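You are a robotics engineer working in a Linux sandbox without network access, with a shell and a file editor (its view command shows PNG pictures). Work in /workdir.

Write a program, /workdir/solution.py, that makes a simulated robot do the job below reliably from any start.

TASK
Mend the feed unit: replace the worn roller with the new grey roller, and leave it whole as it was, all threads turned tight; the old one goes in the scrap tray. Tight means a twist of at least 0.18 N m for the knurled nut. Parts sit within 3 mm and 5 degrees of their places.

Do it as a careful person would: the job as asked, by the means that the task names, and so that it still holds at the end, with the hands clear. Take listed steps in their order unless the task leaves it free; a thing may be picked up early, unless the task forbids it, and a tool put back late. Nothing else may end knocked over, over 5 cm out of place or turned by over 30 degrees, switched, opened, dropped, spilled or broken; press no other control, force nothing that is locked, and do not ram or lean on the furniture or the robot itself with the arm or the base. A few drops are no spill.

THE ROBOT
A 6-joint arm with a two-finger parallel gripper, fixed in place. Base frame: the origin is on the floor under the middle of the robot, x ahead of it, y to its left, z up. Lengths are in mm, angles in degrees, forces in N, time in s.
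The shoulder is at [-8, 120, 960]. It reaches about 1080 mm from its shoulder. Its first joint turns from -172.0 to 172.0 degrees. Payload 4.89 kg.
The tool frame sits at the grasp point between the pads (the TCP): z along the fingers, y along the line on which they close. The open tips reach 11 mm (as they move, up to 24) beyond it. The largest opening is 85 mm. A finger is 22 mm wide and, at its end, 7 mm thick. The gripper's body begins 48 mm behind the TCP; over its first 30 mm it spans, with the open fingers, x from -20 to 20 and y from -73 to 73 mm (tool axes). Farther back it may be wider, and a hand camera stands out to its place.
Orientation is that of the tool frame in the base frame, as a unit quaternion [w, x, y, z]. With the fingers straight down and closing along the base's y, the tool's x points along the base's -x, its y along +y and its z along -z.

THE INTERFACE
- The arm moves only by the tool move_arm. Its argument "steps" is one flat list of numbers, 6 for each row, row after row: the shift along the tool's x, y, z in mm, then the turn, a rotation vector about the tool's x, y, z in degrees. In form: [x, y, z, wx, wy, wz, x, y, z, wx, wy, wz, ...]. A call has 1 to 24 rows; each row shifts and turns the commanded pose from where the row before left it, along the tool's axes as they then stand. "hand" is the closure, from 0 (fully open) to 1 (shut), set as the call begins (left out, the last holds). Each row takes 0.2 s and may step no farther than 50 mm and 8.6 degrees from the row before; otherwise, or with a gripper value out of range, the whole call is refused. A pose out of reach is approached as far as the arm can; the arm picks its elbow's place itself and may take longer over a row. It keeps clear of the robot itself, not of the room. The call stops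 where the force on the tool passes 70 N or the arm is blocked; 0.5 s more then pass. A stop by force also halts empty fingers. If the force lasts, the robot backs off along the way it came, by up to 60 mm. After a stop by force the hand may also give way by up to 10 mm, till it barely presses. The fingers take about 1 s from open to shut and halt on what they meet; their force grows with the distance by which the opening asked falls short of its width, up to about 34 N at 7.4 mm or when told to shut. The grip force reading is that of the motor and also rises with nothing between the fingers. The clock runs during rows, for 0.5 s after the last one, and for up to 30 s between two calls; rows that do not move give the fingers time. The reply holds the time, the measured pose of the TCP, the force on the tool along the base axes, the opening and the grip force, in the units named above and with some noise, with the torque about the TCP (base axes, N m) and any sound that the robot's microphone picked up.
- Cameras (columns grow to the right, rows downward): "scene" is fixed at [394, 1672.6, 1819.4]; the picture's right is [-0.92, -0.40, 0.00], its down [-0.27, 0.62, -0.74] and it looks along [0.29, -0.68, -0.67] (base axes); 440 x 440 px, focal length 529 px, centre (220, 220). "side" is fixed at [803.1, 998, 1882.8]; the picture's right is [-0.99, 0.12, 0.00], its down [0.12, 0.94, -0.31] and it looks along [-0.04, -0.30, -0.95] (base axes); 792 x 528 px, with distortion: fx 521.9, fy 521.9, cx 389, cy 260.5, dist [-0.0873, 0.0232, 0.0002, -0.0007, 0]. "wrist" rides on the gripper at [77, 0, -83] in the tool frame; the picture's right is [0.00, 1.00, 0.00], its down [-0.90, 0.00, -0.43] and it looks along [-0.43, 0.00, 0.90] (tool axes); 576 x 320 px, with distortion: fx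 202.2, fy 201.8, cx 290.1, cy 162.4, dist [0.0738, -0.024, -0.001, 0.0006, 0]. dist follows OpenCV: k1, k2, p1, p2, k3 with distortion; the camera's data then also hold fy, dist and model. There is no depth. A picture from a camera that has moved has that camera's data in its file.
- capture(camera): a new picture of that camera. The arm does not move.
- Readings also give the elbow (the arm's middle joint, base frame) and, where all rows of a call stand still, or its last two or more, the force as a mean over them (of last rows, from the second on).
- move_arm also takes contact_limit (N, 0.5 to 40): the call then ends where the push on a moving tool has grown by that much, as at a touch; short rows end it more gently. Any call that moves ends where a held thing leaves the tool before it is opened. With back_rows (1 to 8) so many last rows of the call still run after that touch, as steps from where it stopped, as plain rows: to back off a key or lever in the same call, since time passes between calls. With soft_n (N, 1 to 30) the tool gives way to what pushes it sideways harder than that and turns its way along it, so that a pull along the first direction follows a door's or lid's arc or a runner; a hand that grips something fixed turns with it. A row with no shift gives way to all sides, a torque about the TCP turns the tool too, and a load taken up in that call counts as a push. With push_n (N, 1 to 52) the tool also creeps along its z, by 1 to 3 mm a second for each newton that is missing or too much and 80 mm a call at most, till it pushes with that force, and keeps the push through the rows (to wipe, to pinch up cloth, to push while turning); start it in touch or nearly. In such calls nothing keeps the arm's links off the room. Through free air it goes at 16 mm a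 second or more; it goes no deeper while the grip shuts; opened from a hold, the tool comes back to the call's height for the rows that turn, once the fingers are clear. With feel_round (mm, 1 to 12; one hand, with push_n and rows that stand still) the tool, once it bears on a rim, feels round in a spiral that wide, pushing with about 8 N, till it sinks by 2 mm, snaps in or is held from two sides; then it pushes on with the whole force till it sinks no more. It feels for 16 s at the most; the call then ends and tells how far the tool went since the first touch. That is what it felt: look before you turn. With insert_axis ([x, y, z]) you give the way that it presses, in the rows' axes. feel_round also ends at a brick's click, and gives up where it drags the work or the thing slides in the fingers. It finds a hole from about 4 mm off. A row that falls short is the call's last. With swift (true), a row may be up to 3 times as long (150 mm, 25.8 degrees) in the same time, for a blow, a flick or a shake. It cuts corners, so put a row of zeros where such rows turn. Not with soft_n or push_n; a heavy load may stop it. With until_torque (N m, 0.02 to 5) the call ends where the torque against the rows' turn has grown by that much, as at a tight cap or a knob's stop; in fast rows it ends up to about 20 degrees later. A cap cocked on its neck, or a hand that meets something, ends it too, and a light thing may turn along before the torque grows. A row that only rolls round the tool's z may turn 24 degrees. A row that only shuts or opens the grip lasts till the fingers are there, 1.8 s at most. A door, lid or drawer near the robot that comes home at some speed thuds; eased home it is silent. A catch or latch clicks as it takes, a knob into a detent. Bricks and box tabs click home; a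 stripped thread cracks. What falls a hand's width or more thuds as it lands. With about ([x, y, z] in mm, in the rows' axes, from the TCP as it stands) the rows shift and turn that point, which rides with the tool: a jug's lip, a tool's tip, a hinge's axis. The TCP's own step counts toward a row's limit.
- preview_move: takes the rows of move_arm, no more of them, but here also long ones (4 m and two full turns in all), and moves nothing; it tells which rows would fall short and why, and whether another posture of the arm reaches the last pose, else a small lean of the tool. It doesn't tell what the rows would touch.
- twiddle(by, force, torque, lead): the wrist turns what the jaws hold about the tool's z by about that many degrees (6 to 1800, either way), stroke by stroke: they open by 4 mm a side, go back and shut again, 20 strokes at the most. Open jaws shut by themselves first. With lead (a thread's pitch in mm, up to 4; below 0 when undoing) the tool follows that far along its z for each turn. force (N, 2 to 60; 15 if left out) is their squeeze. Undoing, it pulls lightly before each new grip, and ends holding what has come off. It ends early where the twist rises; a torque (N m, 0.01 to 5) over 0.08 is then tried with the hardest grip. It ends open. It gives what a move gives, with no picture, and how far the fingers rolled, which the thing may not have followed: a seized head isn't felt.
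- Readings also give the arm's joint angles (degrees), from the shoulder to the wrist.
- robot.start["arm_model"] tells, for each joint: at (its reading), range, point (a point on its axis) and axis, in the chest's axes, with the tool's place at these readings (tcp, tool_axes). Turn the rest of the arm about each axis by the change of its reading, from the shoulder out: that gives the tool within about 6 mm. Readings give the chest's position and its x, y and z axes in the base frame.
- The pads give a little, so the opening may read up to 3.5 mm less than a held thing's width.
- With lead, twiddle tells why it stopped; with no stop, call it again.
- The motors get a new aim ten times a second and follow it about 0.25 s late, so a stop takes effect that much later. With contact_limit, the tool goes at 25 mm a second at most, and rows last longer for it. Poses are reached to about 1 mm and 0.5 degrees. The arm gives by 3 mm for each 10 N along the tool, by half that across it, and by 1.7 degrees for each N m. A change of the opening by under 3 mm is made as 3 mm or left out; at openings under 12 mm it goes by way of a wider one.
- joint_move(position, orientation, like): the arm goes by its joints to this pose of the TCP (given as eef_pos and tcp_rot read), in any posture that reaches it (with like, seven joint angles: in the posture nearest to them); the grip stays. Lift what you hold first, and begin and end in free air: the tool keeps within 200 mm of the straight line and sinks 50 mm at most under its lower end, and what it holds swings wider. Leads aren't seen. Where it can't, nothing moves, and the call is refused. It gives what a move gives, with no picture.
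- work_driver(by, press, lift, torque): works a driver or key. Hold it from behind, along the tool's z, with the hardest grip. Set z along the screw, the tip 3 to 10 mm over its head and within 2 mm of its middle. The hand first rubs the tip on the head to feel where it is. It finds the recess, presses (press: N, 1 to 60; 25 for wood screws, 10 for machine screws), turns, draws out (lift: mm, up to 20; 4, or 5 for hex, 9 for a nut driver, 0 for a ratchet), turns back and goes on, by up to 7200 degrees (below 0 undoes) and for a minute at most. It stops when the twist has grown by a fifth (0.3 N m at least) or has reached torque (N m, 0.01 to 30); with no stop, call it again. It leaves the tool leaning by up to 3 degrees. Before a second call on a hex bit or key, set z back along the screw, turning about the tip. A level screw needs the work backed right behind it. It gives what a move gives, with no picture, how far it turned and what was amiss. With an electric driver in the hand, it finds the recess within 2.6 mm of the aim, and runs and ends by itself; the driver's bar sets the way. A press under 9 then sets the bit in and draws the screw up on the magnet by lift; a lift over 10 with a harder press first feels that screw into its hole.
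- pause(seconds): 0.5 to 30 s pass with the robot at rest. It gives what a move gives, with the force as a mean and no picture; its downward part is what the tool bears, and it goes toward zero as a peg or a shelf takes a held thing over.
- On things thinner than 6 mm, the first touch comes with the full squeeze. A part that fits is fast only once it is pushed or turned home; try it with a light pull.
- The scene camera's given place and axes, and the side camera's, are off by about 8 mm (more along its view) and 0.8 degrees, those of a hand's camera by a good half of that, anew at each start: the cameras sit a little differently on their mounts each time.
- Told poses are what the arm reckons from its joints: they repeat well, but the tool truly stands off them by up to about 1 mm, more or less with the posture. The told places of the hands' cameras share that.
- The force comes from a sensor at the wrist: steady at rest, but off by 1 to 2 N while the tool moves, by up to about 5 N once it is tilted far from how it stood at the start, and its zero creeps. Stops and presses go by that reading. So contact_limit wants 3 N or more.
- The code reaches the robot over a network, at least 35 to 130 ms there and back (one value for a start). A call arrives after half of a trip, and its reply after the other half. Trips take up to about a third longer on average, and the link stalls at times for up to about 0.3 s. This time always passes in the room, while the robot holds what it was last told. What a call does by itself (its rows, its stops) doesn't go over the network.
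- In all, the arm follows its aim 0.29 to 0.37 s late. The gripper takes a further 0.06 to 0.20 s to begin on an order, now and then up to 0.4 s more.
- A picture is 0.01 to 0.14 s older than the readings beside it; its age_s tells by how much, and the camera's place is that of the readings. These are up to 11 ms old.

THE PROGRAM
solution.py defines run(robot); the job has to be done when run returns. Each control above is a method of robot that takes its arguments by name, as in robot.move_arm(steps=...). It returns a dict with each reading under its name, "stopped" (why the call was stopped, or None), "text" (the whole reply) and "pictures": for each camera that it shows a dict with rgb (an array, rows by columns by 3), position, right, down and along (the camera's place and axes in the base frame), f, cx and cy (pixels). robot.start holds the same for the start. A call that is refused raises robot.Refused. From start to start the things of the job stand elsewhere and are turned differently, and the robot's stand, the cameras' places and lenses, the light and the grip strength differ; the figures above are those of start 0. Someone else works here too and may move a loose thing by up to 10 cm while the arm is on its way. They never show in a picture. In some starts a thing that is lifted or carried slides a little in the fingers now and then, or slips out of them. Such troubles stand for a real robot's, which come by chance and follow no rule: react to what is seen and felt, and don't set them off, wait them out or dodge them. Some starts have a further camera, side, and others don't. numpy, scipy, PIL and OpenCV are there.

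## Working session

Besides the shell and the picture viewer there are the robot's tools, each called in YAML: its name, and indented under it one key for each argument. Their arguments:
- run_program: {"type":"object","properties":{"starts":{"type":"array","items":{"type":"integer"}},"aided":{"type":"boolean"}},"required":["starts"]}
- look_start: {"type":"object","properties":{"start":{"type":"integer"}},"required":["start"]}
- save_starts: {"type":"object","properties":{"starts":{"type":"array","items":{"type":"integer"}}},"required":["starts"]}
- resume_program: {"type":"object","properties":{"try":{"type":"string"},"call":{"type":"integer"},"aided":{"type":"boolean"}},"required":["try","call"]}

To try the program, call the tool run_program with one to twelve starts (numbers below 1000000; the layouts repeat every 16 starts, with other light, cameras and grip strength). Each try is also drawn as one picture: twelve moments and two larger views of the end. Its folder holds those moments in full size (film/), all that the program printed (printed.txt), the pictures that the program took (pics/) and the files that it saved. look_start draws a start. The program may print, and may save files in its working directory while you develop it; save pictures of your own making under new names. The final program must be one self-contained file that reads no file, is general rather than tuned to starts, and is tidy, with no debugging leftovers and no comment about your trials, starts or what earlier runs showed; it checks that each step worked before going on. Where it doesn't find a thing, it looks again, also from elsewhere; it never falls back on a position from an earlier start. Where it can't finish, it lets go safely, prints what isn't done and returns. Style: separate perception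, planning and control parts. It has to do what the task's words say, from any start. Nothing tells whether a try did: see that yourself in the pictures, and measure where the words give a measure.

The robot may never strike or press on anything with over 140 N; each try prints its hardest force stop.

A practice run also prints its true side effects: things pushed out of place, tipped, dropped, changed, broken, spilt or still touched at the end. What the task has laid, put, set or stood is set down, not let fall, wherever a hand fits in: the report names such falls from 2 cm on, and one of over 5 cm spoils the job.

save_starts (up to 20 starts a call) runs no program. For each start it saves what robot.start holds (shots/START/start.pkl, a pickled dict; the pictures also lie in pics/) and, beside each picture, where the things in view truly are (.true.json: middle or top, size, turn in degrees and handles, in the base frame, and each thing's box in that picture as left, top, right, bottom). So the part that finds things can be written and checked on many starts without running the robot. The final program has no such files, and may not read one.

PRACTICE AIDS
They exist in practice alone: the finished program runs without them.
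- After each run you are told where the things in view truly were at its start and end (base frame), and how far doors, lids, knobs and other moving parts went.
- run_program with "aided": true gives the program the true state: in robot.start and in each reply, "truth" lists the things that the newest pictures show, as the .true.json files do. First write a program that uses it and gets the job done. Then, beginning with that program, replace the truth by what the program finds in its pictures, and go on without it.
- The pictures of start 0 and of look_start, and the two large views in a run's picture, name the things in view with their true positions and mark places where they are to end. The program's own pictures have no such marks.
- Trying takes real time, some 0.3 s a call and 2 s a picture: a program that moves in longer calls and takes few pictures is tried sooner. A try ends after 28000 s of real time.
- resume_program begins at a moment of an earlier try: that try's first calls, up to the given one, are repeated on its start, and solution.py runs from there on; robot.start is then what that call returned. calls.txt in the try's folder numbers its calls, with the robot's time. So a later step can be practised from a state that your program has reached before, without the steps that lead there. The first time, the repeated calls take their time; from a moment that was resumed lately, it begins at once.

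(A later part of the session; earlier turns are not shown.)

```bash
cd /workdir; awk '$1>=273 && $1<=333' runs/026_start115/log.txt | cut -c1-200 | grep -v '> travel'
```

```text
 273  445.1   = track_unit  True [574.1 497.9 779.5 y103.4 t0.0]  0.62/285 0.62/285 cpu 0.1
 273  445.1   = is_seated brass bush True  0.59/76 cpu 0.0
 273  445.1  > fit bridge plate
 273  445.1   > make_room 
 273  445.1   > fetch bridge plate
 273  445.1    > pick bridge plate
 273  445.1     = plan_grip 0 [597.4 641.6 805.1 y-45.1 t0.0] 36.0 cpu 0.0
 274  446.8     . 1 {'hand': 0.58} [574.1, 497.6, 911.0] y144 t0.3 F [-0.3, 0.1, -0.7] Mz -0.04 o 36.8 
 275  449.3      . 8 {'swift': True} [597.8, 641.0, 839.0] y135 t0.2 F [-0.3, 0.0, 0.0] Mz 0.0 o 36.8 
 276  449.3     = track bridge plate True [597.4 641.6 784.0 y134.9 t0.0]  0.78/219 0.77/220 cpu 0.0
 277  450.4     . 2 {'swift': False} [597.9, 641.4, 824.2] y135 t0.2 F [-0.1, 0.2, 0.1] Mz -0.01 o 36.8 
 277  450.4     > descend 
 278  451.8      . 4 {'contact_limit': 5.0} [597.9, 641.2, 804.5] y135 t0.2 F [-0.8, 0.1, -0.2] Mz -0.01 o 36.8 
 279  452.7      . 1  [597.2, 642.6, 804.5] y135 t0.2 F [-0.4, 0.2, -0.3] Mz 0.0 o 36.8 
 280  453.5      . 1  [597.9, 641.3, 804.5] y135 t0.2 F [-0.1, 1.0, 0.2] Mz -0.01 o 36.8 
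 281  453.5     = track bridge plate True [597.2 642.1 784.0 y134.8 t0.0]  0.69/252 0.69/252 cpu 0.0
 282  455.1     . 1 {'hand': 1.0} [597.9, 641.4, 804.6] y135 t0.1 F [0.0, 0.9, 0.3] Mz 0.0 o 23.9 
 283  455.1     = grip bridge plate was [-1.1 -0.0 20.6 y180.0 t0.1] now [-1.0 -0.0 20.6 y-179.8 t0.1]  0.68/204
 283  455.1     > lift 
 284  457.2      . 7 {'contact_limit': 9.0} [597.8, 641.0, 830.2] y135 t0.2 F [-0.7, 0.6, -2.0] Mz -0.04 o 23.9 
 284  457.2   > put_on bridge plate
 284  457.2    > hover_over 
 285  458.6      . 13 {'swift': False} [591.0, 599.6, 873.7] y126 t0.3 F [0.2, 1.2, -0.1] Mz -0.04 o 0.0 S 5: the held thing left the tool; the commanded pose is now
 285  458.6      ! travel Mishap('it slipped out of the fingers')
 285  458.6     ! hover_over Mishap('it slipped out of the fingers')
 285  458.6    ! put_on Mishap('it slipped out of the fingers')
 285  458.6   ! fit Mishap('it slipped out of the fingers')
 285  458.6  > recover 
 286  460.5   . 1 {'hand': 0.91} [590.9, 599.6, 873.8] y126 t0.3 F [0.2, 1.1, -0.4] Mz -0.04 o 8.0 
 287  462.9   . 9 {'contact_limit': 15.0} [590.6, 599.4, 918.9] y126 t0.3 F [-0.7, -0.1, -0.8] Mz -0.05 o 8.0 
 287  462.9  > search bridge plate
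 287  462.9   > look_around 
 288  464.8     . 6 {'swift': True} [589.9, 600.4, 999.9] y179 t0.3 F [-0.7, -0.4, -0.6] Mz -0.02 o 8.0 
 289  466.7    . 1 {'hand': 0.0} [589.9, 600.4, 999.8] y179 t0.3 F [-0.7, -0.4, -0.8] Mz -0.02 o 85.3 
 291  469.4     . 10 {'swift': True} [590.1, 600.3, 1000.0] y39 t0.1 F [0.5, 0.3, -0.8] Mz -0.05 o 85.3 
 293  472.2     . 10 {'swift': True} [590.1, 600.5, 999.8] y-101 t0.0 F [-0.4, 0.7, -0.1] Mz -0.01 o 85.3 
 294  472.2   = track_unit  True [573.4 498.5 779.5 y103.1 t0.0]  0.54/821 0.54/821 cpu 0.4
 294  472.2   = is_seated bridge plate False  0.12/500 cpu 0.0
 294  472.2   = candidates bridge plate [('0.63', '[593.1 621.3 791.5 y136.3 t90.0]', '')]  cpu 1.3
 294  472.2   > follow_up bridge plate
 294  472.2  > fit bridge plate
 294  472.2   > make_room 
 294  472.2   > fetch bridge plate
 294  472.2    > pick bridge plate
 294  472.2     = plan_grip 25 [586.6 627.6 812.9 y136.3 t0.0] 21.0 cpu 0.0
 295  475.7     . 1 {'hand': 0.75} [590.2, 600.4, 999.9] y-101 t0.0 F [-0.1, 0.7, -0.4] Mz -0.01 o 21.1 
 296  478.0      . 8 {'swift': True} [586.3, 628.0, 847.5] y-44 t0.1 F [0.1, -0.1, -0.8] Mz -0.03 o 21.1 
 297  478.0     = track bridge plate True [593.8 620.4 791.5 y136.2 t90.0]  0.87/131 0.87/131 cpu 0.0
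 298  479.4     . 3 {'swift': False} [587.1, 626.5, 832.4] y-44 t0.3 F [-0.5, 0.3, 0.1] Mz -0.01 o 21.1 
 298  479.4     > descend 
 299  480.8      . 4 {'contact_limit': 5.0} [587.0, 626.7, 812.9] y-44 t0.3 F [-0.2, -0.1, 0.1] Mz 0.0 o 21.1 
 300  480.8     = track bridge plate True [594.4 619.9 791.5 y136.3 t90.0]  0.81/142 0.81/142 cpu 0.0
 301  482.1     . 1 {'hand': 1.0} [587.0, 626.7, 813.0] y-44 t0.3 F [0.0, -0.2, 0.3] Mz 0.0 o 8.8 
 302  482.1     = grip bridge plate was [-10.2 0.0 21.5 y-180.0 t90.0] now [-10.2 -0.0 21.5 y180.0 t90.0]  0.84/73
 302  482.1     > lift 
 303  484.2      . 7 {'contact_limit': 9.0} [586.8, 626.5, 838.7] y-44 t0.3 F [-0.5, -0.4, -2.7] Mz -0.03 o 8.8 
 303  484.2    > park 
 303  484.2     > set_down 
 304  490.4       . 16 {'swift': False} [577.1, 657.2, 833.1] y-120 t34.9 F [-0.8, 0.3, -3.0] Mz -0.01 o 8.8 
 305  493.1      . 10 {'contact_limit': 4.0} [576.8, 657.1, 809.8] y-120 t34.8 F [-0.7, 0.5, -2.2] Mz 0.01 o 8.8 S 10: contact; the commanded pose now lies on the row's line
 305  493.1      > let_go 
 306  494.3       . 1 {'hand': 0.75} [576.9, 657.1, 809.9] y-120 t34.8 F [-0.2, 0.0, -0.5] Mz -0.04 o 20.9 
 307  495.8       . 4 {'swift': False} [592.0, 648.4, 834.5] y-120 t34.8 F [-0.7, 1.0, -0.6] Mz 0.01 o 20.4 
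 307  495.8  > search bridge plate
 307  495.8   > look_around 
 308  498.1     . 8 {'swift': True} [560.6, 654.0, 999.3] y-97 t0.3 F [0.0, 0.3, -0.5] Mz -0.03 o 20.4 
 309  499.9    . 1 {'hand': 0.0} [560.5, 654.0, 999.3] y-97 t0.3 F [0.2, 0.5, -0.7] Mz -0.03 o 85.3 
 311  502.7     . 10 {'swift': True} [560.9, 654.0, 999.7] y43 t0.3 F [0.2, 0.1, -0.6] Mz -0.04 o 85.3 
 313  505.4     . 10 {'swift': True} [560.9, 654.2, 999.4] y-177 t0.2 F [-1.1, 1.2, -0.3] Mz -0.04 o 85.3 
 314  505.4   = track_unit  True [573.5 497.9 779.5 y103.1 t0.0]  0.54/855 0.54/855 cpu 0.3
 314  505.4   = is_seated bridge plate False  0.11/461 cpu 0.0
 314  505.4   = candidates bridge plate [('0.75', '[564.6 655.2 784.0 y60.5 t0.0]', ''), ('0.40', '[590.2 700.5 784.0 y60.5 t0.0]', '')]  cpu 1.0
 314  505.4   > follow_up bridge plate
 314  505.4  > fit bridge plate
 314  505.4   > make_room 
 314  505.4   > fetch bridge plate
 314  505.4    > pick bridge plate
 314  505.4     = plan_grip 5 [564.6 655.2 805.1 y-119.5 t0.0] 36.0 cpu 0.0
 315  508.7     . 1 {'hand': 0.58} [560.9, 654.1, 999.4] y-177 t0.2 F [-1.1, 1.1, -0.2] Mz -0.03 o 36.0 
 316  511.6      . 11 {'swift': True} [564.5, 655.2, 838.8] y60 t0.1 F [-0.1, 0.1, -0.2] Mz -0.03 o 36.0 
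 317  511.6     = track bridge plate True [564.7 655.7 784.0 y-119.6 t0.0]  0.78/221 0.78/221 cpu 0.0
 318  512.8     . 2 {'swift': False} [564.3, 655.2, 823.7] y61 t0.1 F [-0.2, 0.1, -0.6] Mz 0.0 o 36.0 
 318  512.8     > descend 
 319  514.2      . 4 {'contact_limit': 5.0} [564.7, 656.0, 804.9] y61 t0.1 F [-0.2, 0.4, -0.6] Mz 0.01 o 36.0 
 320  514.2     = track bridge plate True [564.9 656.1 784.0 y-119.6 t0.0]  0.65/252 0.66/252 cpu 0.0
 321  515.8     . 1 {'hand': 1.0} [564.6, 655.9, 804.7] y61 t0.2 F [-0.1, 0.6, -0.2] Mz -0.03 o 23.9 
 322  515.8     = grip bridge plate was [-0.2 -0.0 20.7 y0.0 t0.2] now [0.0 -0.1 20.7 y0.1 t0.2]  0.69/205
 322  515.8     > lift 
 323  517.9      . 7 {'contact_limit': 9.0} [564.5, 655.7, 829.5] y61 t0.1 F [0.1, 0.8, -2.8] Mz -0.04 o 23.9 
 323  517.9   > put_on bridge plate
 323  517.9    > hover_over 
 324  522.8      . 21 {'swift': False} [573.5, 498.2, 926.0] y-77 t0.4 F [-0.3, 0.9, -1.8] Mz -0.02 o 23.9 
 325  522.8     = held bridge plate was [0.0 -0.1 20.7 y0.1 t0.2] now [0.3 -0.3 20.7 y0.1 t0.2]  0.63 
 326  522.8     = track_unit  True [573.4 498.8 779.5 y103.1 t0.0]  0.80/120 0.80/120 cpu 0.1
 327  524.3    . 3 {'swift': False} [573.5, 497.9, 911.3] y-77 t0.4 F [0.6, 1.2, -1.8] Mz -0.01 o 23.9 
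 328  525.1    . 1  [574.1, 499.3, 911.5] y-77 t0.4 F [0.6, 0.4, -1.8] Mz -0.02 o 23.9 
 329  526.0    . 1  [574.1, 499.2, 911.6] y-77 t0.4 F [0.7, 0.8, -1.8] Mz -0.02 o 23.9 
 330  528.1    . 7 {'contact_limit': 5.0} [573.4, 498.1, 889.8] y-77 t0.0 F [-0.5, -0.1, -1.8] Mz -0.02 o 23.9 S 7: contact; the commanded pose now lies on the row's line,
 330  528.1   > let_go 
 331  529.4    . 1 {'hand': 0.58} [573.3, 499.1, 889.8] y-77 t0.0 F [-0.7, 0.4, 0.0] Mz -0.02 o 36.8 
 332  530.9    . 4 {'swift': False} [573.3, 498.7, 921.0] y-77 t0.0 F [-0.4, 0.6, -1.2] Mz -0.02 o 36.8 
 333  530.9   = track_unit  True [573.6 498.7 779.5 y103.2 t0.0]  0.73/160 0.74/160 cpu 0.1
 333  530.9   = is_seated bridge plate True  0.67/193 cpu 0.0
 333  530.9  > fit knurled nut-1
 333  530.9   > make_room 
 333  530.9   > fetch knurled nut-1
 333  530.9    > pick knurled nut-1
 333  530.9     = plan_grip 0 [682.3 509.2 805.0 y100.0 t0.0] 38.0 cpu 0.1
```

```bash
cd /workdir; awk '$1>=248 && $1<=283' runs/026_start117/log.txt | cut -c1-230 | grep -v '> travel'; echo; awk '$1>=298 && $1<=340' runs/026_start112/log.txt | cut -c1-230 | grep -v '> travel'
```

```text
 248  421.9    = track worn roller True [773.3 342.6 804.0 y-0.1 t0.0]  0.52/116 0.51/116 cpu 0.0
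 248  421.9  > fit grey roller
 248  421.9   > make_room 
 248  421.9   > fetch grey roller
 248  421.9    > pick grey roller
 248  421.9     = plan_grip 1 [674.0 548.3 804.8 y-60.0 t0.0] 48.0 cpu 0.1
 249  424.7      . 9 {'swift': True} [673.5, 548.5, 869.8] y120 t0.2 F [0.3, 0.2, -0.3] Mz -0.01 o 48.3 
 250  424.7     = track grey roller True [674.0 548.3 800.0 y0.0 t0.0]  0.77/115 0.77/115 cpu 0.0
 251  426.1     . 3 {'swift': False} [674.0, 548.3, 854.7] y120 t0.2 F [-0.3, 0.0, -0.1] Mz 0.0 o 48.3 
 251  426.1     > descend 
 252  428.9      . 11 {'contact_limit': 5.0} [674.0, 548.5, 804.5] y120 t0.2 F [0.2, 0.3, 0.2] Mz 0.01 o 48.3 
 253  428.9     = track grey roller True [674.0 548.3 800.0 y0.0 t0.0]  0.70/180 0.70/180 cpu 0.0
 254  430.9     . 1 {'hand': 1.0} [673.9, 548.5, 804.8] y120 t0.2 F [0.2, 0.0, -0.2] Mz 0.01 o 35.7 
 255  430.9     = grip grey roller was [0.3 -0.0 4.8 y0.0 t0.0] now [0.2 -0.4 4.8 y-0.0 t0.0]  0.70/118
 255  430.9     > lift 
 256  433.8      . 7 {'contact_limit': 9.0} [674.0, 548.7, 830.5] y120 t0.0 F [0.1, -0.3, -0.9] Mz -0.01 o 34.7 
 256  433.8   > put_on grey roller
 256  433.8    > hover_over 
 257  437.4      . 14 {'swift': False} [617.9, 637.2, 922.3] y-158 t0.7 F [7.1, -5.3, 0.4] Mz -0.07 o 34.7 
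 258  437.4     = held grey roller was [0.2 -0.4 4.8 y-0.0 t0.0] now [-0.0 -0.6 27.2 y-0.0 t0.0]  0.15 
 258  437.4     ! hover_over Mishap('the grey roller has shifted in the fingers')
 258  437.4    ! put_on Mishap('the grey roller has shifted in the fingers')
 258  437.4   ! fit Mishap('the grey roller has shifted in the fingers')
 258  437.4  > recover 
 258  437.4   > park 
 258  437.4    > set_down 
 259  440.9      . 13 {'swift': False} [670.2, 498.5, 829.5] y-165 t0.7 F [-1.2, 3.5, 8.1] Mz -0.04 o 34.7 
 259  440.9      ! travel Mishap("the hand didn't get to its place")
 259  440.9     ! set_down Mishap("the hand didn't get to its place")
 259  440.9    ! park Mishap("the hand didn't get to its place")
 259  440.9   ! recover Mishap("the hand didn't get to its place")
 259  440.9  > recover 
 259  440.9   > park 
 259  440.9    > set_down 
 260  442.3      . 2 {'swift': False, 'contact_limit': 15.0} [673.8, 495.2, 828.9] y-165 t0.1 F [0.0, -0.1, 0.0] Mz 0.0 o 34.7 S 2: contact; the commanded pose now lies on the row's line,
 260  442.3      ! travel Mishap("the hand didn't get to its place")
 260  442.3     ! set_down Mishap("the hand didn't get to its place")
 260  442.3    ! park Mishap("the hand didn't get to its place")
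 260  442.3   ! recover Mishap("the hand didn't get to its place")
 260  442.3  > recover 
 260  442.3   > park 
 260  442.3    > set_down 
 261  443.5      . 2 {'swift': False, 'contact_limit': 15.0} [675.3, 495.2, 828.9] y-165 t0.4 F [-0.8, 1.7, 2.0] Mz -0.01 o 34.7 
 262  444.6     . 10 {'contact_limit': 4.0} [675.4, 494.9, 828.9] y-165 t0.5 F [-0.3, 0.6, 0.6] Mz -0.01 o 34.7 S 3: contact; the commanded pose now lies on the row's line,
 262  444.6     > let_go 
 263  445.6      . 1 {'hand': 0.44} [675.3, 494.9, 828.9] y-165 t0.5 F [-0.4, -0.1, -0.1] Mz 0.0 o 48.3 
 264  449.0      . 7 {'swift': False, 'contact_limit': 15.0} [674.7, 495.2, 890.8] y-165 t0.5 F [-0.4, 0.3, -0.5] Mz -0.03 o 48.3 
 265  449.0     = track grey roller True [675.9 494.9 800.0 y14.9 t0.0]  0.72/103 0.72/103 cpu 0.0
 265  449.0  > fit grey roller
 265  449.0   > make_room 
 265  449.0   > fetch grey roller
 265  449.0    > pick grey roller
 265  449.0     = plan_grip 0 [675.9 494.9 804.8 y10.0 t0.0] 48.0 cpu 0.1
 266  450.9      . 2 {'swift': True, 'contact_limit': 15.0} [676.1, 495.1, 869.9] y-170 t0.5 F [-0.5, -0.4, 0.1] Mz 0.0 o 48.3 
 267  450.9     = track grey roller True [676.1 494.7 800.0 y14.9 t0.0]  0.76/115 0.77/115 cpu 0.0
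 268  452.5     . 3 {'swift': False, 'contact_limit': 15.0} [676.1, 495.1, 855.1] y-170 t0.5 F [-0.2, 0.2, -0.2] Mz 0.01 o 48.3 
 268  452.5     > descend 
 269  455.4      . 11 {'contact_limit': 5.0} [676.5, 494.2, 804.8] y-170 t0.5 F [-0.3, -0.1, -0.1] Mz 0.01 o 48.3 
 270  456.3      . 1  [676.1, 495.4, 804.8] y-170 t0.1 F [0.0, -0.2, -0.1] Mz 0.01 o 48.3 
 271  457.1      . 1  [676.7, 494.4, 804.9] y-170 t0.1 F [0.1, 0.3, 0.0] Mz -0.01 o 48.3 
 272  457.1     = track grey roller True [676.2 495.0 800.0 y14.9 t0.0]  0.64/181 0.64/181 cpu 0.0
 273  458.5     . 1 {'hand': 1.0} [676.7, 494.5, 805.1] y-170 t0.0 F [0.1, 0.2, 0.2] Mz 0.0 o 35.4 
 274  458.5     = grip grey roller was [-0.4 -0.0 5.1 y0.0 t0.0] now [-0.5 -0.1 5.1 y0.0 t0.0]  0.64/115
 274  458.5     > lift 
 275  460.6      . 7 {'contact_limit': 9.0} [676.6, 494.2, 829.8] y-170 t0.1 F [-0.3, 0.3, -1.8] Mz -0.02 o 35.4 
 275  460.6   > put_on grey roller
 275  460.6    > hover_over 
 276  469.6      . 13 {'swift': False, 'contact_limit': 15.0} [615.2, 638.8, 920.5] y-158 t0.3 F [0.1, 0.2, -1.1] Mz -0.01 o 35.4 
 277  469.6     = held grey roller was [-0.5 -0.1 5.1 y0.0 t0.0] now [-0.6 -0.2 5.1 y0.0 t0.0]  0.65 
 278  469.6     = track_unit  True [614.5 639.2 780.0 y21.5 t0.0]  0.59/259 0.59/259 cpu 0.1
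 279  471.5    . 3 {'swift': False, 'contact_limit': 15.0} [615.6, 639.1, 905.4] y-158 t0.3 F [-0.1, 0.0, -1.2] Mz 0.01 o 35.4 
 280  476.1    . 19 {'contact_limit': 5.0} [614.9, 639.0, 837.1] y-158 t0.3 F [-0.1, -0.3, 0.1] Mz 0.0 o 35.4 S 19: contact; the commanded pose now lies on the row's line
 280  476.1   > let_go 
 281  477.4    . 1 {'hand': 0.44} [614.9, 639.0, 837.2] y-158 t0.3 F [-0.5, -0.1, -0.4] Mz 0.0 o 47.9 
 282  480.7    . 7 {'swift': False, 'contact_limit': 15.0} [614.9, 639.0, 899.2] y-158 t0.3 F [-0.3, 0.2, -1.2] Mz -0.02 o 47.9 
 283  480.7   = track_unit  True [614.7 638.9 780.0 y21.8 t0.0]  0.52/348 0.52/348 cpu 0.1
 283  480.7   = is_seated grey roller True  0.50/116 cpu 0.0
 283  480.7  > fit brass bush
 283  480.7   > make_room 
 283  480.7   > fetch brass bush
 283  480.7    > pick brass bush
 283  480.7     = plan_grip 0 [506.2 543.8 805.7 y20.0 t0.0] 34.0 cpu 0.1

 298  528.5   = track_unit  True [597.8 504.4 779.5 y130.7 t0.0]  0.42/173 0.60/176 cpu 0.1
 298  528.5   = is_seated bridge plate True  0.67/192 cpu 0.0
 298  528.5  > fit knurled nut-1
 298  528.5   > make_room 
 298  528.5   > fetch knurled nut-1
 298  528.5    > pick knurled nut-1
 298  528.5     = plan_grip 0 [706.6 553.1 805.1 y-50.0 t0.0] 38.0 cpu 0.1
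 299  529.8     . 1 {'hand': 0.55} [596.5, 505.9, 920.8] y131 t0.0 F [-0.1, -0.6, -0.9] Mz 0.01 o 36.3 
 300  532.0      . 7 {'swift': True} [707.0, 553.2, 843.7] y130 t0.3 F [0.0, -0.1, -0.4] Mz 0.02 o 36.3 
 301  532.0     = track knurled nut-1 True [706.7 553.3 786.5 y120.1 t0.0]  0.61/75 0.61/75 cpu 0.0
 302  533.4     . 3 {'swift': False} [707.0, 553.4, 829.4] y130 t0.3 F [0.2, 0.4, -1.0] Mz 0.01 o 36.3 
 302  533.4     > descend 
 303  535.2      . 5 {'contact_limit': 5.0} [706.9, 553.2, 804.6] y130 t0.3 F [-0.3, 0.2, -0.7] Mz 0.04 o 36.3 
 304  535.2     = track knurled nut-1 True [706.5 553.4 786.5 y120.1 t0.0]  0.64/96 0.64/96 cpu 0.0
 305  536.6     . 1 {'hand': 1.0} [706.9, 553.2, 804.7] y130 t0.3 F [-0.3, 0.3, -0.4] Mz 0.03 o 26.0 
 306  536.6     = grip knurled nut was [-0.4 0.0 18.2 y180.0 t0.0] now [-0.5 -0.2 18.1 y-180.0 t0.0]  0.69/68
 306  536.6     > lift 
 307  538.9      . 7 {'contact_limit': 9.0} [707.1, 553.6, 830.3] y130 t0.3 F [-0.1, -0.4, -1.4] Mz 0.01 o 26.0 
 307  538.9   > put_on knurled nut-1
 307  538.9    > hover_over 
 308  541.9      . 11 {'swift': False} [632.3, 464.6, 925.0] y119 t0.1 F [-0.4, 0.1, -1.1] Mz 0.0 o 26.0 
 309  541.9     = held knurled nut was [-0.5 -0.2 18.1 y-180.0 t0.0] now [-0.5 -0.2 18.1 y-180.0 t0.0]  0.72 
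 310  541.9     = track_unit  True [593.8 510.0 779.5 y130.7 t0.0]  0.48/163 0.48/160 cpu 0.1
 311  543.6    . 3 {'swift': False} [627.6, 470.3, 911.4] y119 t0.1 F [-0.4, -0.4, -1.0] Mz 0.03 o 26.0 
 312  545.4    . 7 {'contact_limit': 5.0} [627.8, 470.4, 907.2] y119 t0.1 F [-0.2, -0.1, 0.4] Mz 0.04 o 26.0 S 6: contact; the commanded pose now lies on the row's line,
 313  557.5    . 2 {'push_n': 10, 'feel_round': 3.0} [627.0, 477.6, 899.6] y119 t0.5 F [-0.4, 0.0, 0.8] Mz 0.02 o 25.5 S 2: it sank and bears again, or is held from two sides; the
 314  558.5    . 1  [626.9, 477.6, 901.6] y119 t0.5 F [-0.2, -0.3, -0.8] Mz 0.01 o 25.5 
 315  559.4    . 1 {'contact_limit': 5.0} [626.9, 477.8, 899.7] y119 t0.5 F [0.0, -0.1, -0.5] Mz 0.03 o 25.5 
 316  561.4    . 6 {'contact_limit': 12.0} [628.1, 470.2, 924.5] y119 t0.2 F [-0.4, -0.2, -1.3] Mz -0.01 o 25.5 
 316  561.4    ! put_on Mishap("the knurled nut didn't go on")
 316  561.4   ! fit Mishap("the knurled nut didn't go on")
 316  561.4  > recover 
 316  561.4   > park 
 316  561.4    > set_down 
 317  564.3      . 10 {'swift': False} [702.2, 413.9, 826.6] y120 t0.3 F [-0.4, 0.3, -1.1] Mz 0.02 o 25.5 
 318  566.8     . 10 {'contact_limit': 4.0} [701.7, 413.4, 805.7] y120 t0.3 F [0.3, 0.1, -0.1] Mz 0.01 o 25.5 S 10: contact; the commanded pose now lies on the row's line
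 318  566.8     > let_go 
 319  568.2      . 1 {'hand': 0.55} [701.7, 413.4, 805.7] y120 t0.3 F [-0.1, 0.2, -0.9] Mz 0.01 o 38.4 
 320  569.7      . 4 {'swift': False} [701.7, 413.3, 841.2] y120 t0.3 F [-0.4, -0.1, -0.8] Mz -0.01 o 38.4 
 321  569.7     = track knurled nut-1 True [703.3 411.6 786.5 y119.9 t0.0]  0.59/77 0.60/77 cpu 0.0
 321  569.7  > fit knurled nut-1
 321  569.7   > make_room 
 321  569.7    > slide_unit 
 322  572.1     . 1 {'hand': 0.44} [701.7, 413.3, 841.2] y120 t0.3 F [-0.3, -0.2, -0.8] Mz -0.01 o 48.3 
 322  572.1     > hover_over 
 323  574.6       . 8 {'swift': True} [593.3, 510.5, 920.2] y130 t0.2 F [-0.3, -0.4, -0.3] Mz -0.01 o 48.3 
 324  574.6      = track_unit  True [597.4 505.1 779.5 y131.1 t0.0]  0.34/191 0.56/186 cpu 0.1
 324  574.6     > descend 
 325  578.9      . 17 {'contact_limit': 5.0} [597.1, 505.7, 836.0] y131 t0.3 F [-0.1, -0.3, -0.5] Mz 0.02 o 48.3 
 326  579.9      . 1  [597.2, 504.8, 835.9] y131 t0.3 F [0.0, -0.2, -0.7] Mz 0.03 o 48.3 
 327  581.4     . 1 {'hand': 1.0} [597.2, 504.8, 836.1] y131 t0.3 F [0.0, -0.1, -0.4] Mz 0.03 o 36.1 
 328  583.1     . 5 {'contact_limit': 30.0} [600.4, 498.7, 836.7] y131 t0.6 F [-8.7, 13.8, 1.6] Mz 0.03 o 36.1 
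 329  584.3     . 2  [600.4, 498.7, 836.3] y131 t0.5 F [-4.3, 5.7, 0.0] Mz 0.01 o 36.1 
 330  585.9     . 1 {'hand': 0.44} [600.4, 498.8, 836.3] y131 t0.5 F [-0.1, -0.1, -0.8] Mz 0.03 o 47.6 
 331  588.2     . 8 {'swift': False} [601.9, 497.0, 919.9] y131 t0.3 F [0.0, -0.1, -0.7] Mz 0.01 o 48.1 
 332  588.2     = track_unit  True [600.3 499.3 779.5 y130.8 t0.0]  0.57/198 0.57/198 cpu 0.1
 332  588.2   > fetch knurled nut-1
 332  588.2    > pick knurled nut-1
 332  588.2     = plan_grip 0 [703.3 411.6 805.1 y-60.0 t0.0] 38.0 cpu 0.1
 333  589.6     . 1 {'hand': 0.55} [601.9, 497.0, 919.8] y131 t0.3 F [-0.3, 0.1, -0.8] Mz 0.01 o 38.0 
 334  591.8      . 7 {'swift': True} [703.4, 411.4, 844.0] y120 t0.1 F [-0.8, 0.3, -0.7] Mz 0.02 o 38.0 
 335  591.8     = track knurled nut-1 True [703.6 411.7 786.5 y119.9 t0.0]  0.61/75 0.61/75 cpu 0.0
 336  593.3     . 3 {'swift': False} [703.6, 411.4, 829.0] y120 t0.1 F [-0.2, 0.2, -0.8] Mz 0.05 o 38.0 
 336  593.3     > descend 
 337  595.0      . 5 {'contact_limit': 5.0} [703.4, 411.5, 805.2] y120 t0.1 F [-0.3, -0.3, -0.4] Mz 0.04 o 38.0 
 338  595.0     = track knurled nut-1 True [703.3 411.9 786.5 y119.9 t0.0]  0.62/97 0.62/97 cpu 0.0
 339  596.5     . 1 {'hand': 1.0} [703.4, 411.5, 805.1] y120 t0.1 F [-0.2, -0.5, -0.8] Mz 0.04 o 25.5 
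 340  596.5     = grip knurled nut was [-0.5 -0.0 18.5 y180.0 t0.1] now [-0.5 -0.2 18.5 y-180.0 t0.1]  0.67/66
 340  596.5     > lift 
```

```bash
cd /workdir; cat src/b_view.py; cat dev/r.py; cat dev/tail.py; grep -n "def settled" -A22 src/*.py
```

```text
# ======================================================================================
# Perception
# ======================================================================================

def finger_reach(opening):
    """How far the fingertips stand beyond the TCP."""
    return float(np.interp(opening, [12, 25, 35, 42, 59, 85], [23.9, 23.6, 22.9, 22.1, 18.8, 10.7]))


class View:
    """A picture of the hand camera. `mount` is the shared correction of the camera's told pose."""

    def __init__(self, picture, tool, opening, mount):
        axes = np.stack([picture["right"], picture["down"], picture["along"]], 1)
        self.told = frame(picture["position"], Rotation.from_matrix(axes).as_matrix())
        self.tool, self.opening, self.mount = tool, opening, mount
        self.focal = np.array([picture["f"], picture.get("fy", picture["f"])])
        self.centre = np.array([picture["cx"], picture["cy"]])
        self.dist = np.asarray(picture.get("dist", np.zeros(5)), float)
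        self.image = cv2.GaussianBlur(np.asarray(picture["rgb"], np.float32), (0, 0), 0.6)
        self.free = np.zeros(self.image.shape[:2], np.uint8)
        self.hide_fingers()

    def without(self, bodies):
        """A copy that leaves out what these convex bodies cover."""
        twin = copy.copy(self)
        twin.free = self.free.copy()
        for body in bodies:
            twin.hide(body)
        return twin

    def pose(self, mount=None):
        mount = self.mount if mount is None else mount
        return self.told @ frame(mount[:3], rotation(mount[3:]))

    def project(self, points, mount=None):
        local = transform(inverse(self.pose(mount)), points)
        depth = np.maximum(local[..., 2], 1e-3)
        x, y = local[..., 0] / depth, local[..., 1] / depth
        k1, k2, p1, p2, k3 = self.dist
        r2 = np.minimum(x * x + y * y, 3.5)
        gain = 1 + r2 * (k1 + r2 * (k2 + r2 * k3))
        xy = np.clip(x * y, -3.5, 3.5)
        u = x * gain + 2 * p1 * xy + p2 * (r2 + 2 * np.minimum(x * x, 3.5))
        v = y * gain + 2 * p2 * xy + p1 * (r2 + 2 * np.minimum(y * y, 3.5))
        return np.clip(np.stack([u, v], -1) * self.focal + self.centre, -1e4, 1e4)

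    def rays(self, pixels):
        """The directions, in the base frame, along which these pixels look."""
        matrix = np.array([[self.focal[0], 0, self.centre[0]], [0, self.focal[1], self.centre[1]], [0, 0, 1]])
        flat = cv2.undistortPoints(np.asarray(pixels, float).reshape(-1, 1, 2), matrix, self.dist)[:, 0]
        return (np.column_stack([flat, np.ones(len(flat))]) @ self.pose()[:3, :3].T).reshape(*pixels.shape[:-1], 3)

    def sample(self, pixels, image=None):
        """The picture's values at an array (rows, columns, 2) of pixel positions."""
        pixels = np.asarray(pixels, np.float32)
        return cv2.remap(self.image if image is None else image, pixels[..., 0], pixels[..., 1],
                         cv2.INTER_LINEAR, borderMode=cv2.BORDER_CONSTANT)

    def shows(self, pixels):
        height, width = self.free.shape
        u, v = np.rint(pixels[..., 0]).astype(int), np.rint(pixels[..., 1]).astype(int)
        return self.free[np.clip(v, 0, height - 1), np.clip(u, 0, width - 1)] > 0

    def hull_of(self, points):
        return cv2.convexHull(np.rint(self.project(points)).astype(np.int32))

    def hide(self, points):
        """Leaves out what the hull of these points covers."""
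        hull = self.hull_of(points)
        cv2.fillConvexPoly(self.free, hull, 0)
        cv2.polylines(self.free, [hull], True, 0, 5)

    def hide_fingers(self):
        """Marks the whole picture as usable but for the fingers."""
        self.free[2:-2, 2:-2] = 1
        half, tip = self.opening / 2, finger_reach(self.opening)
        pad = [(x, y, z) for x in (-11.5, 11.5) for y in (half, half + 8) for z in (tip, tip - 38)]
        back = [(x, y, z) for x in (-14, 14) for y, z in
                ((half + 6, tip - 8), (half + 15, tip - 20), (half + 3, tip - 50), (half + 24, tip - 50))]
        link = [(x, y, z) for x in (-20, 20) for y, z in
                ((half + 4, tip - 44), (half + 26, tip - 42), (74, -48), (74, -80), (8, -75))]
        for piece in (pad, back, link):
            for side in (1, -1):
                self.hide(transform(self.tool, np.array(piece) * [1, side, 1]))
        self.hide(transform(self.tool, [(x, y, z) for x in (-22, 22) for y in (-40, 40) for z in (-50, -80)]))


@dataclass
class Edges:
    """Points on a model's edges as one view shows them, with the outward normals in the picture."""
    points: np.ndarray
    normals: np.ndarray
    weights: np.ndarray
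    is_hole: np.ndarray


def spread_along(line, pixels, spacing):
    """Points on a closed line that lie evenly spaced in the picture, and the line's direction at them."""
    line, pixels = np.vstack([line, line[:1]]), np.vstack([pixels, pixels[:1]])
    steps = np.diff(pixels, axis=0)
    along = np.concatenate([[0], np.cumsum(np.linalg.norm(steps, axis=1) + 1e-9)])
    count = int(np.clip(along[-1] / spacing, 8, 160))
    at = (np.arange(count) + 0.5) * along[-1] / count
    piece = np.searchsorted(along, at) - 1
    share = ((at - along[piece]) / (along[piece + 1] - along[piece]))[:, None]
    return line[piece] + share * (line[piece + 1] - line[piece]), unit_vector(line[piece + 1] - line[piece])


def visible_edges(view, solids, pose, spacing=2.5):
    """The outlines, rims and holes of the solids that the view can see at this pose."""
    eye = transform(inverse(pose), view.pose()[:3, 3])
    outlines, found = [], []
    for index, solid in enumerate(solids):
        pixels = view.project(transform(pose, solid.hull))
        order = cv2.convexHull(pixels.astype(np.float32), returnPoints=False)[:, 0]
        outlines.append(pixels[order])
        if solid.weight == 0:
            continue
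        lines = [(solid.hull[order], solid.weight, "outline")]
        for group, weight, sort in ((solid.rims, 0.5, "rim"), (solid.holes, 2.0, "hole")):
            lines += [(line, solid.weight * weight, sort) for line, side in group if side * (eye[2] - line[0, 2]) > 5]
        for line, weight, sort in lines:
            pixels = view.project(transform(pose, line))
            points, tangents = spread_along(line, pixels, spacing / 2 if sort == "hole" else spacing)
            at = view.project(transform(pose, points))
            along = unit_vector(view.project(transform(pose, points + 0.1 * tangents)) - at)
            normals = along[:, ::-1] * [1, -1]
            normals *= np.sign(np.sum(normals * (at - pixels.mean(0))))
            keep = view.shows(at)
            if sort == "rim":
                keep &= depth_inside(outlines[index], at) > 2.5
            found.append((index, points[keep], at[keep], normals[keep], weight, sort == "hole"))
    heights = [transform(pose, solid.hull)[:, 2].max() for solid in solids]
    edges = []
    for index, points, at, normals, weight, is_hole in found:
        keep = np.ones(len(points), bool)
        level = transform(pose, points)[:, 2]
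        for other, outline in enumerate(outlines):
            if other != index and len(points):
                keep &= (level > heights[other] - 0.6) | (depth_inside(outline, at) < -1.0)
        count = int(keep.sum())
        edges.append((points[keep], normals[keep], np.full(count, weight), np.full(count, is_hole)))
    return Edges(*(np.concatenate(column) for column in zip(*edges)))


def depth_inside(polygon, pixels):
    """How deep the pixels lie inside a convex polygon; below zero outside."""
    normals = unit_vector(np.roll(polygon, -1, 0) - polygon)[:, ::-1] * [1, -1]
    offsets = np.sum(normals * polygon, 1)
    sign = np.sign(np.sum(offsets - normals @ polygon.mean(0)))
    return np.min(sign * (offsets - pixels @ normals.T), axis=1)


def nearest_edge(view, pixels, edges, reach):
    """Searches along each normal for the picture's edge: its offset in pixels and its clarity, 0 to 1."""
    offsets = np.arange(-reach - 1, reach + 1.01, 0.5)
    line = pixels[:, None] + offsets[None, :, None] * edges.normals[:, None]
    aside = 0.7 * (edges.normals[:, ::-1] * [1, -1])[:, None]
    left, right = view.sample(line + aside), view.sample(line - aside)
    profile = (left + right) / 2
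    gain = 300 / (profile[:, 1:-1] + 200)
    slope = gain * (profile[:, 2:] - profile[:, :-2])
    across, along = np.mean(slope ** 2, -1), np.mean((gain * (left - right)[:, 1:-1] / 1.4) ** 2, -1)
    strength = np.sqrt(across)
    strength[edges.is_hole] *= slope[edges.is_hole].mean(-1) > 0
    aligned = (across / (across + along + 1e-6)) ** 3
    peaks = (strength[:, 1:-1] >= strength[:, :-2]) & (strength[:, 1:-1] > strength[:, 2:])
    rating = peaks * (aligned * np.sqrt(strength))[:, 1:-1] * np.exp(-0.5 * (offsets[2:-2] / reach) ** 2)
    rows, best = np.arange(len(pixels)), np.argmax(rating, 1) + 1
    before, peak, after = (strength[rows, best + step] for step in (-1, 0, 1))
    fine = 0.25 * (before - after) / np.minimum(before - 2 * peak + after, -1e-6)
    clarity = (rating[rows, best - 1] > 0) * aligned[rows, best] * peak ** 2 / (peak ** 2 + 5.0 ** 2)
    return offsets[best + 1] + np.clip(fine, -0.25, 0.25), clarity


def nudged(pose, change, axes):
    """The pose shifted by change[:3] and turned about its own middle by change[3:], along these axes."""
    return frame(pose[:3, 3] + axes @ change[:3], rotation(axes @ change[3:]) @ pose[:3, :3])


FLAT = (20, 20, 0, 0, 0, 20)       # how far a pose may give: x, y, z and the three turns
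ROUND = (20, 20, 0, 0, 0, 0)
SINKING = (20, 20, 20, 0, 0, 20)
ANYHOW = (20, 20, 10, 30, 30, 30)
MOUNT_PLAY = (5, 5, 5, 0.5, 0.5, 0.5)


def fit_edges(views, solids, pose, play=FLAT, reaches=(6, 4, 2.5, 1.5, 1.5), calibrate=False, axes=np.eye(3)):
    """Moves the pose, and with `calibrate` the camera's mount, until the edges lie on the pictures' edges."""
    mount = views[0].mount
    play = np.concatenate([play, MOUNT_PLAY if calibrate else np.zeros(6)])
    free = np.flatnonzero(play)
    total = np.concatenate([np.zeros(6), mount])
    for reach in reaches:
        rows, errors, weights = [], [], []
        for view in views:
            edges = visible_edges(view, solids, pose)
            if len(edges.points) < 5:
                continue
            at = view.project(transform(pose, edges.points))
            offset, clarity = nearest_edge(view, at, edges, reach)
            columns = []
            for index in free:
                change = np.eye(12)[index] * 0.01
                moved = view.project(transform(nudged(pose, change[:6], axes), edges.points), mount + change[6:])
                columns.append(np.sum((moved - at) * edges.normals, 1) / 0.01)
            rows.append(np.stack(columns, 1))
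            errors.append(offset)
            weights.append(clarity * edges.weights)
        if not rows:
            break
        rows, errors, weights = np.vstack(rows), np.concatenate(errors), np.concatenate(weights)
        step, prior = np.zeros(len(free)), 1 / play[free] ** 2
        for _ in range(6):
            robust = weights / (1 + ((errors - rows @ step) / (0.3 * reach)) ** 2)
            step = np.linalg.solve(rows.T @ (rows * robust[:, None]) + np.diag(prior),
                                   rows.T @ (robust * errors) - prior * total[free])
        change = np.zeros(12)
        change[free] = step
        total += change
        pose = nudged(pose, change[:6], axes)
        mount += change[6:]
    return pose


def edge_support(views, solids, pose):
    """The share of the visible edges that the pictures confirm, and the number of edge points."""
    confirmed = seen = count = 0.0
    for view in views:
        edges = visible_edges(view, solids, pose)
        if len(edges.points) >= 5:
            offset, clarity = nearest_edge(view, view.project(transform(pose, edges.points)), edges, 2.0)
            confirmed += np.sum(edges.weights * clarity * np.exp(-0.5 * (offset / 0.8) ** 2))
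            seen += edges.weights.sum()
            count += len(edges.points)
    return confirmed / max(seen, 1e-9), count
exec(open('/workdir/dev/t.py').read())
from PIL import Image
def shots(run):
    run=glob.glob(f'/workdir/runs/*{run}')[-1] if not run.startswith('/') else run
    D=pickle.load(open(run+'/dev.pkl','rb')); V={}
    files=sorted(glob.glob(run+'/pics/*_wrist.png'),key=lambda f:int(f.split('/')[-1].split('_')[0]))[1:]
    for s,f in zip(D['shots'],files):
        pic=dict(s['pic']); pic['rgb']=np.array(Image.open(f).convert('RGB'))
        v=View(pic,tool_of(s['reading']),s['reading']['opening'],s['mount'].copy()); v.rgb=pic['rgb']; v.tag=s['tag']; v.truth=s['truth']; v.s=s; v.n=s['n']; V[s['n']]=v
    L=list(V.values())
    if 'tied' not in D['shots'][0]['pic']:
        x=np.linalg.lstsq(np.vstack([np.hstack([v.tool[:3,:3],np.eye(3)[:,:2]]) for v in L]),np.concatenate([v.told[:3,3]-v.tool[:3,3] for v in L]),rcond=None)[0]
        D['d']=np.append(x[3:],0)
        for v in L: v.told[:3,3]-=D['d']
    return D,V
def scene_at(D,v):
    sc=Scene(); sc.unit=v.s['unit']; sc.room=D['room']
    for p,(f,l,P,u) in zip(sc.parts+[sc.tray],v.s['parts']): p.fitted,p.lost,p.pose,p.undone=f,l,P,u
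    if D['map']:
        m=BenchMap.__new__(BenchMap); half=round((D['map']['xy'][1,0]-D['map']['xy'][0,0])/2); m.grid=Grid(D['map']['xy'][0]+half,half,3.0); m.from_clutter,m.from_edge,m.from_bare=D['map']['c'],D['map']['e'],D['map']['b']; sc.map=m
    return sc


# ---------------------------------------------------------------- development logging
import pickle, time, traceback, functools
np.set_printoptions(suppress=True, precision=1, linewidth=200)
_LOG = open('log.txt', 'w'); _SHOTS = []; _STATE = {'t': 0, 'n': 0, 'truth': {}, 'depth': 0, 'tags': []}
def _log(*a):
    print('%4d %6.1f' % (_STATE['n'], _STATE['t']), ' ' * _STATE['depth'], *a, file=_LOG, flush=True)
def _p(P):
    if P is None: return 'None'
    return '[%.1f %.1f %.1f y%.1f t%.1f]' % (*P[:3, 3], yaw_of(P), tilt_of(P))
class _Proxy:
    def __init__(s, r): s.r = r; s.start = r.start; s.Refused = r.Refused; s.last = r.start
    def move_arm(s, **k):
        r = s.last = s.r.move_arm(**k); _STATE['n'] += 1; _STATE['t'] = r['time']
        o = {a: (round(b, 2) if isinstance(b, float) else b) for a, b in k.items() if a != 'steps'}
        heard = [l for l in r['text'].split('\n') if 'heard' in l]
        w, x, y, z = r['tcp_rot']; P = frame(r['eef_pos'], Rotation.from_quat([x, y, z, w]).as_matrix())
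        _log('.', len(k['steps']) // 6, o or '', r['eef_pos'], 'y%.0f t%.1f' % (bearing(-P[:3, 0]), tilt_of(P)), 'F', r['force'], 'Mz', r['moment'][2], 'o', r['opening'], (r['stopped'] or '').replace('stopped in row','S').replace('the force on the tool changed by as much as was asked','contact')[:60], *heard)
        return r
    def capture(s, camera):
        r = s.r.capture(camera=camera); _STATE['n'] += 1
        t = r.get('truth'); t = t['things'] if isinstance(t, dict) else t
        _STATE['truth'] = t or []
        pic = {k: v for k, v in r['pictures'][camera].items() if k != 'rgb'}
        j = _STATE['job']; sc = j.scene; pic['position'] = transform(j.arm.pose, j.arm.eye); pic['tied'] = True
        _SHOTS.append(dict(n=_STATE['n'], tag='/'.join(_STATE['tags']), pic=pic, truth=t, mount=j.arm.mount.copy(), unit=sc.unit, held=j.held if j.load else None,
                           parts=[(p.fitted, p.lost, p.pose, p.undone) for p in sc.parts + [sc.tray]], load=sc.parts.index(j.load) if j.load else None,
                           reading={k: v for k, v in s.last.items() if k not in ('pictures', 'truth', 'arm_model')}))
        return r
def _err(name, P):
    c = [x for x in _STATE['truth'] if x['name'] == name and 'centre' in x]
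    if not c or P is None: return ''
    x = min(c, key=lambda x: np.linalg.norm(np.array(x['centre']) - P[:3, 3]))
    return 'err %s yaw %s tilt %s' % (P[:3, 3] - x['centre'], x.get('yaw'), x.get('tilt'))
def _trace(cls, name, after=None):
    f = getattr(cls, name)
    @functools.wraps(f)
    def g(s, *a, **k):
        d = ' '.join(x.kind.name + (str(x.stud) if x.stud else '') for x in a if isinstance(x, Part))
        if not after: _log('>', name, d)
        _STATE['depth'] += 1; _STATE['tags'].append(name); t0 = time.process_time()
        try: r = f(s, *a, **k)
        except Exception as e:
            _log('!', name, repr(e)); raise
        finally: _STATE['depth'] -= 1; _STATE['tags'].pop()
        if after: _log('=', name, d, after(s, r, *a), 'cpu %.1f' % (time.process_time() - t0))
        return r
    setattr(cls, name, g)
_es = edge_support
def edge_support(*a):
    r = _es(*a); _STATE.setdefault('sup', []).append('%.2f/%d' % r); return r
def _sup():
    L = _STATE.get('sup', []); _STATE['sup'] = []; return ' '.join(L[-8:])
for _c in (Worker, Job):
    for _n, _f in list(vars(_c).items()):
        if callable(_f) and _n not in ('__init__', 'terrain', 'look', 'next_step', 'calibrate', 'check_load', 'work', 'take_up', 'stroke', 'regrip', 'left_to_do', 'close_on', 'sight', 'sight_unit'): _trace(_c, _n)
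_trace(Worker, 'calibrate', lambda s, r, *a: '%s %s %s %s' % (_p(s.scene.unit), np.round(s.arm.mount, 2).tolist(), _err('feed unit', shifted(s.scene.unit, UP * 51)), _sup()))
_trace(Scene, 'track_unit', lambda s, r, *a: '%s %s %s %s' % (r, _p(s.unit), _err('feed unit', shifted(s.unit, UP * 51)), _sup()))
_trace(Scene, 'track', lambda s, r, v, p: '%s %s %s %s' % (r, _p(p.pose), _err(p.kind.name, p.pose), _sup()))
_trace(Scene, 'is_seated', lambda s, r, v, p, *a: '%s %s %s' % (r, _err(p.kind.name, s.seat(p)), _sup()))
_trace(Scene, 'candidates', lambda s, r, v, p, *a: '%s %s' % ([('%.2f' % a, _p(b), _err(p.kind.name, b)) for a, b in r[:3]], _sup()[:0]))
_trace(Scene, 'examine', lambda s, r, v, p, *a: '%.2f %s up %.0f %s %s' % (r[0], _p(r[1]), off_upright(p.kind, r[1]), _err(p.kind.name, r[1]), _sup()))
_pg = plan_grip
def plan_grip(*a):
    t0 = time.process_time(); r = _pg(*a); _log('= plan_grip %.0f' % r[0], _p(r[1]), r[2], 'cpu %.1f' % (time.process_time() - t0)); return r
_th = track_held
def track_held(view, kind, held):
    r = _th(view, kind, held); _log('= held', kind.name, 'was', _p(held), 'now', _p(r[1]), _err(kind.name, view.tool @ r[1]), '%.2f' % r[0], _sup()[:0]); return r
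_mh = measure_held
def measure_held(view, kind, held):
    r = _mh(view, kind, held); _log('= grip', kind.name, 'was', _p(held), 'now', _p(r), _err(kind.name, view.tool @ r), _sup()); return r
_init = Worker.__init__
def _init2(s, robot): _init(s, robot); _STATE['job'] = s
Worker.__init__ = _init2
_run = run
def run(robot):
    t0 = time.time()
    try: _run(_Proxy(robot))
    except Exception: print(traceback.format_exc()[-900:])
    j = _STATE['job']; m = j.scene.map
    pickle.dump(dict(shots=_SHOTS, room=j.scene.room, start={k: v for k, v in robot.start.items() if k != 'pictures'},
                     map=m and dict(xy=m.grid.xy[[0, -1], [0, -1]], c=m.from_clutter.astype(np.float32), e=m.from_edge.astype(np.float32), b=m.from_bare.astype(np.float32))), open('dev.pkl', 'wb'))
    print('sim %.0f real %.0f cpu %.0f calls %d' % (_STATE['t'], time.time() - t0, time.process_time(), _STATE['n']))
src/c_search.py:140:def settled(kind, pose, floor):
src/c_search.py-141-    """How a part comes to rest when it is let go at this pose."""
src/c_search.py-142-    if tilt_of(pose) > 60:
src/c_search.py-143-        return on_its_side(kind, *pose[:2, 3], bearing(pose[:3, 2]) + 90, floor)
src/c_search.py-144-    return resting_poses(kind, *pose[:2, 3], yaw_of(pose), floor)[int(off_upright(kind, pose) > 90)]
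src/c_search.py-145-
src/c_search.py-146-
src/c_search.py-147-def play_of(kind, pose):
src/c_search.py-148-    return ROUND if kind.round and tilt_of(pose) < 1 else FLAT
src/c_search.py-149-
src/c_search.py-150-
src/c_search.py-151-def seeing(views, point, count):
src/c_search.py-152-    """The nearest views that show this point."""
src/c_search.py-153-    shown = [view for view in views if view.shows(view.project(point))]
src/c_search.py-154-    return sorted(shown, key=lambda view: np.linalg.norm(view.pose()[:3, 3] - point))[:count]
src/c_search.py-155-
src/c_search.py-156-
src/c_search.py-157-def best_fit(views, kind, starts, play=None, reaches=(6, 4, 2.5, 1.5, 1.5)):
src/c_search.py-158-    """The (edge support, pose) of the best fit of the part from any of these poses."""
src/c_search.py-159-    fits = []
src/c_search.py-160-    for start in starts:
src/c_search.py-161-        pose = fit_edges(views, kind.solids, start, play or play_of(kind, start), reaches)
src/c_search.py-162-        support, count = edge_support(views, kind.solids, pose)
```

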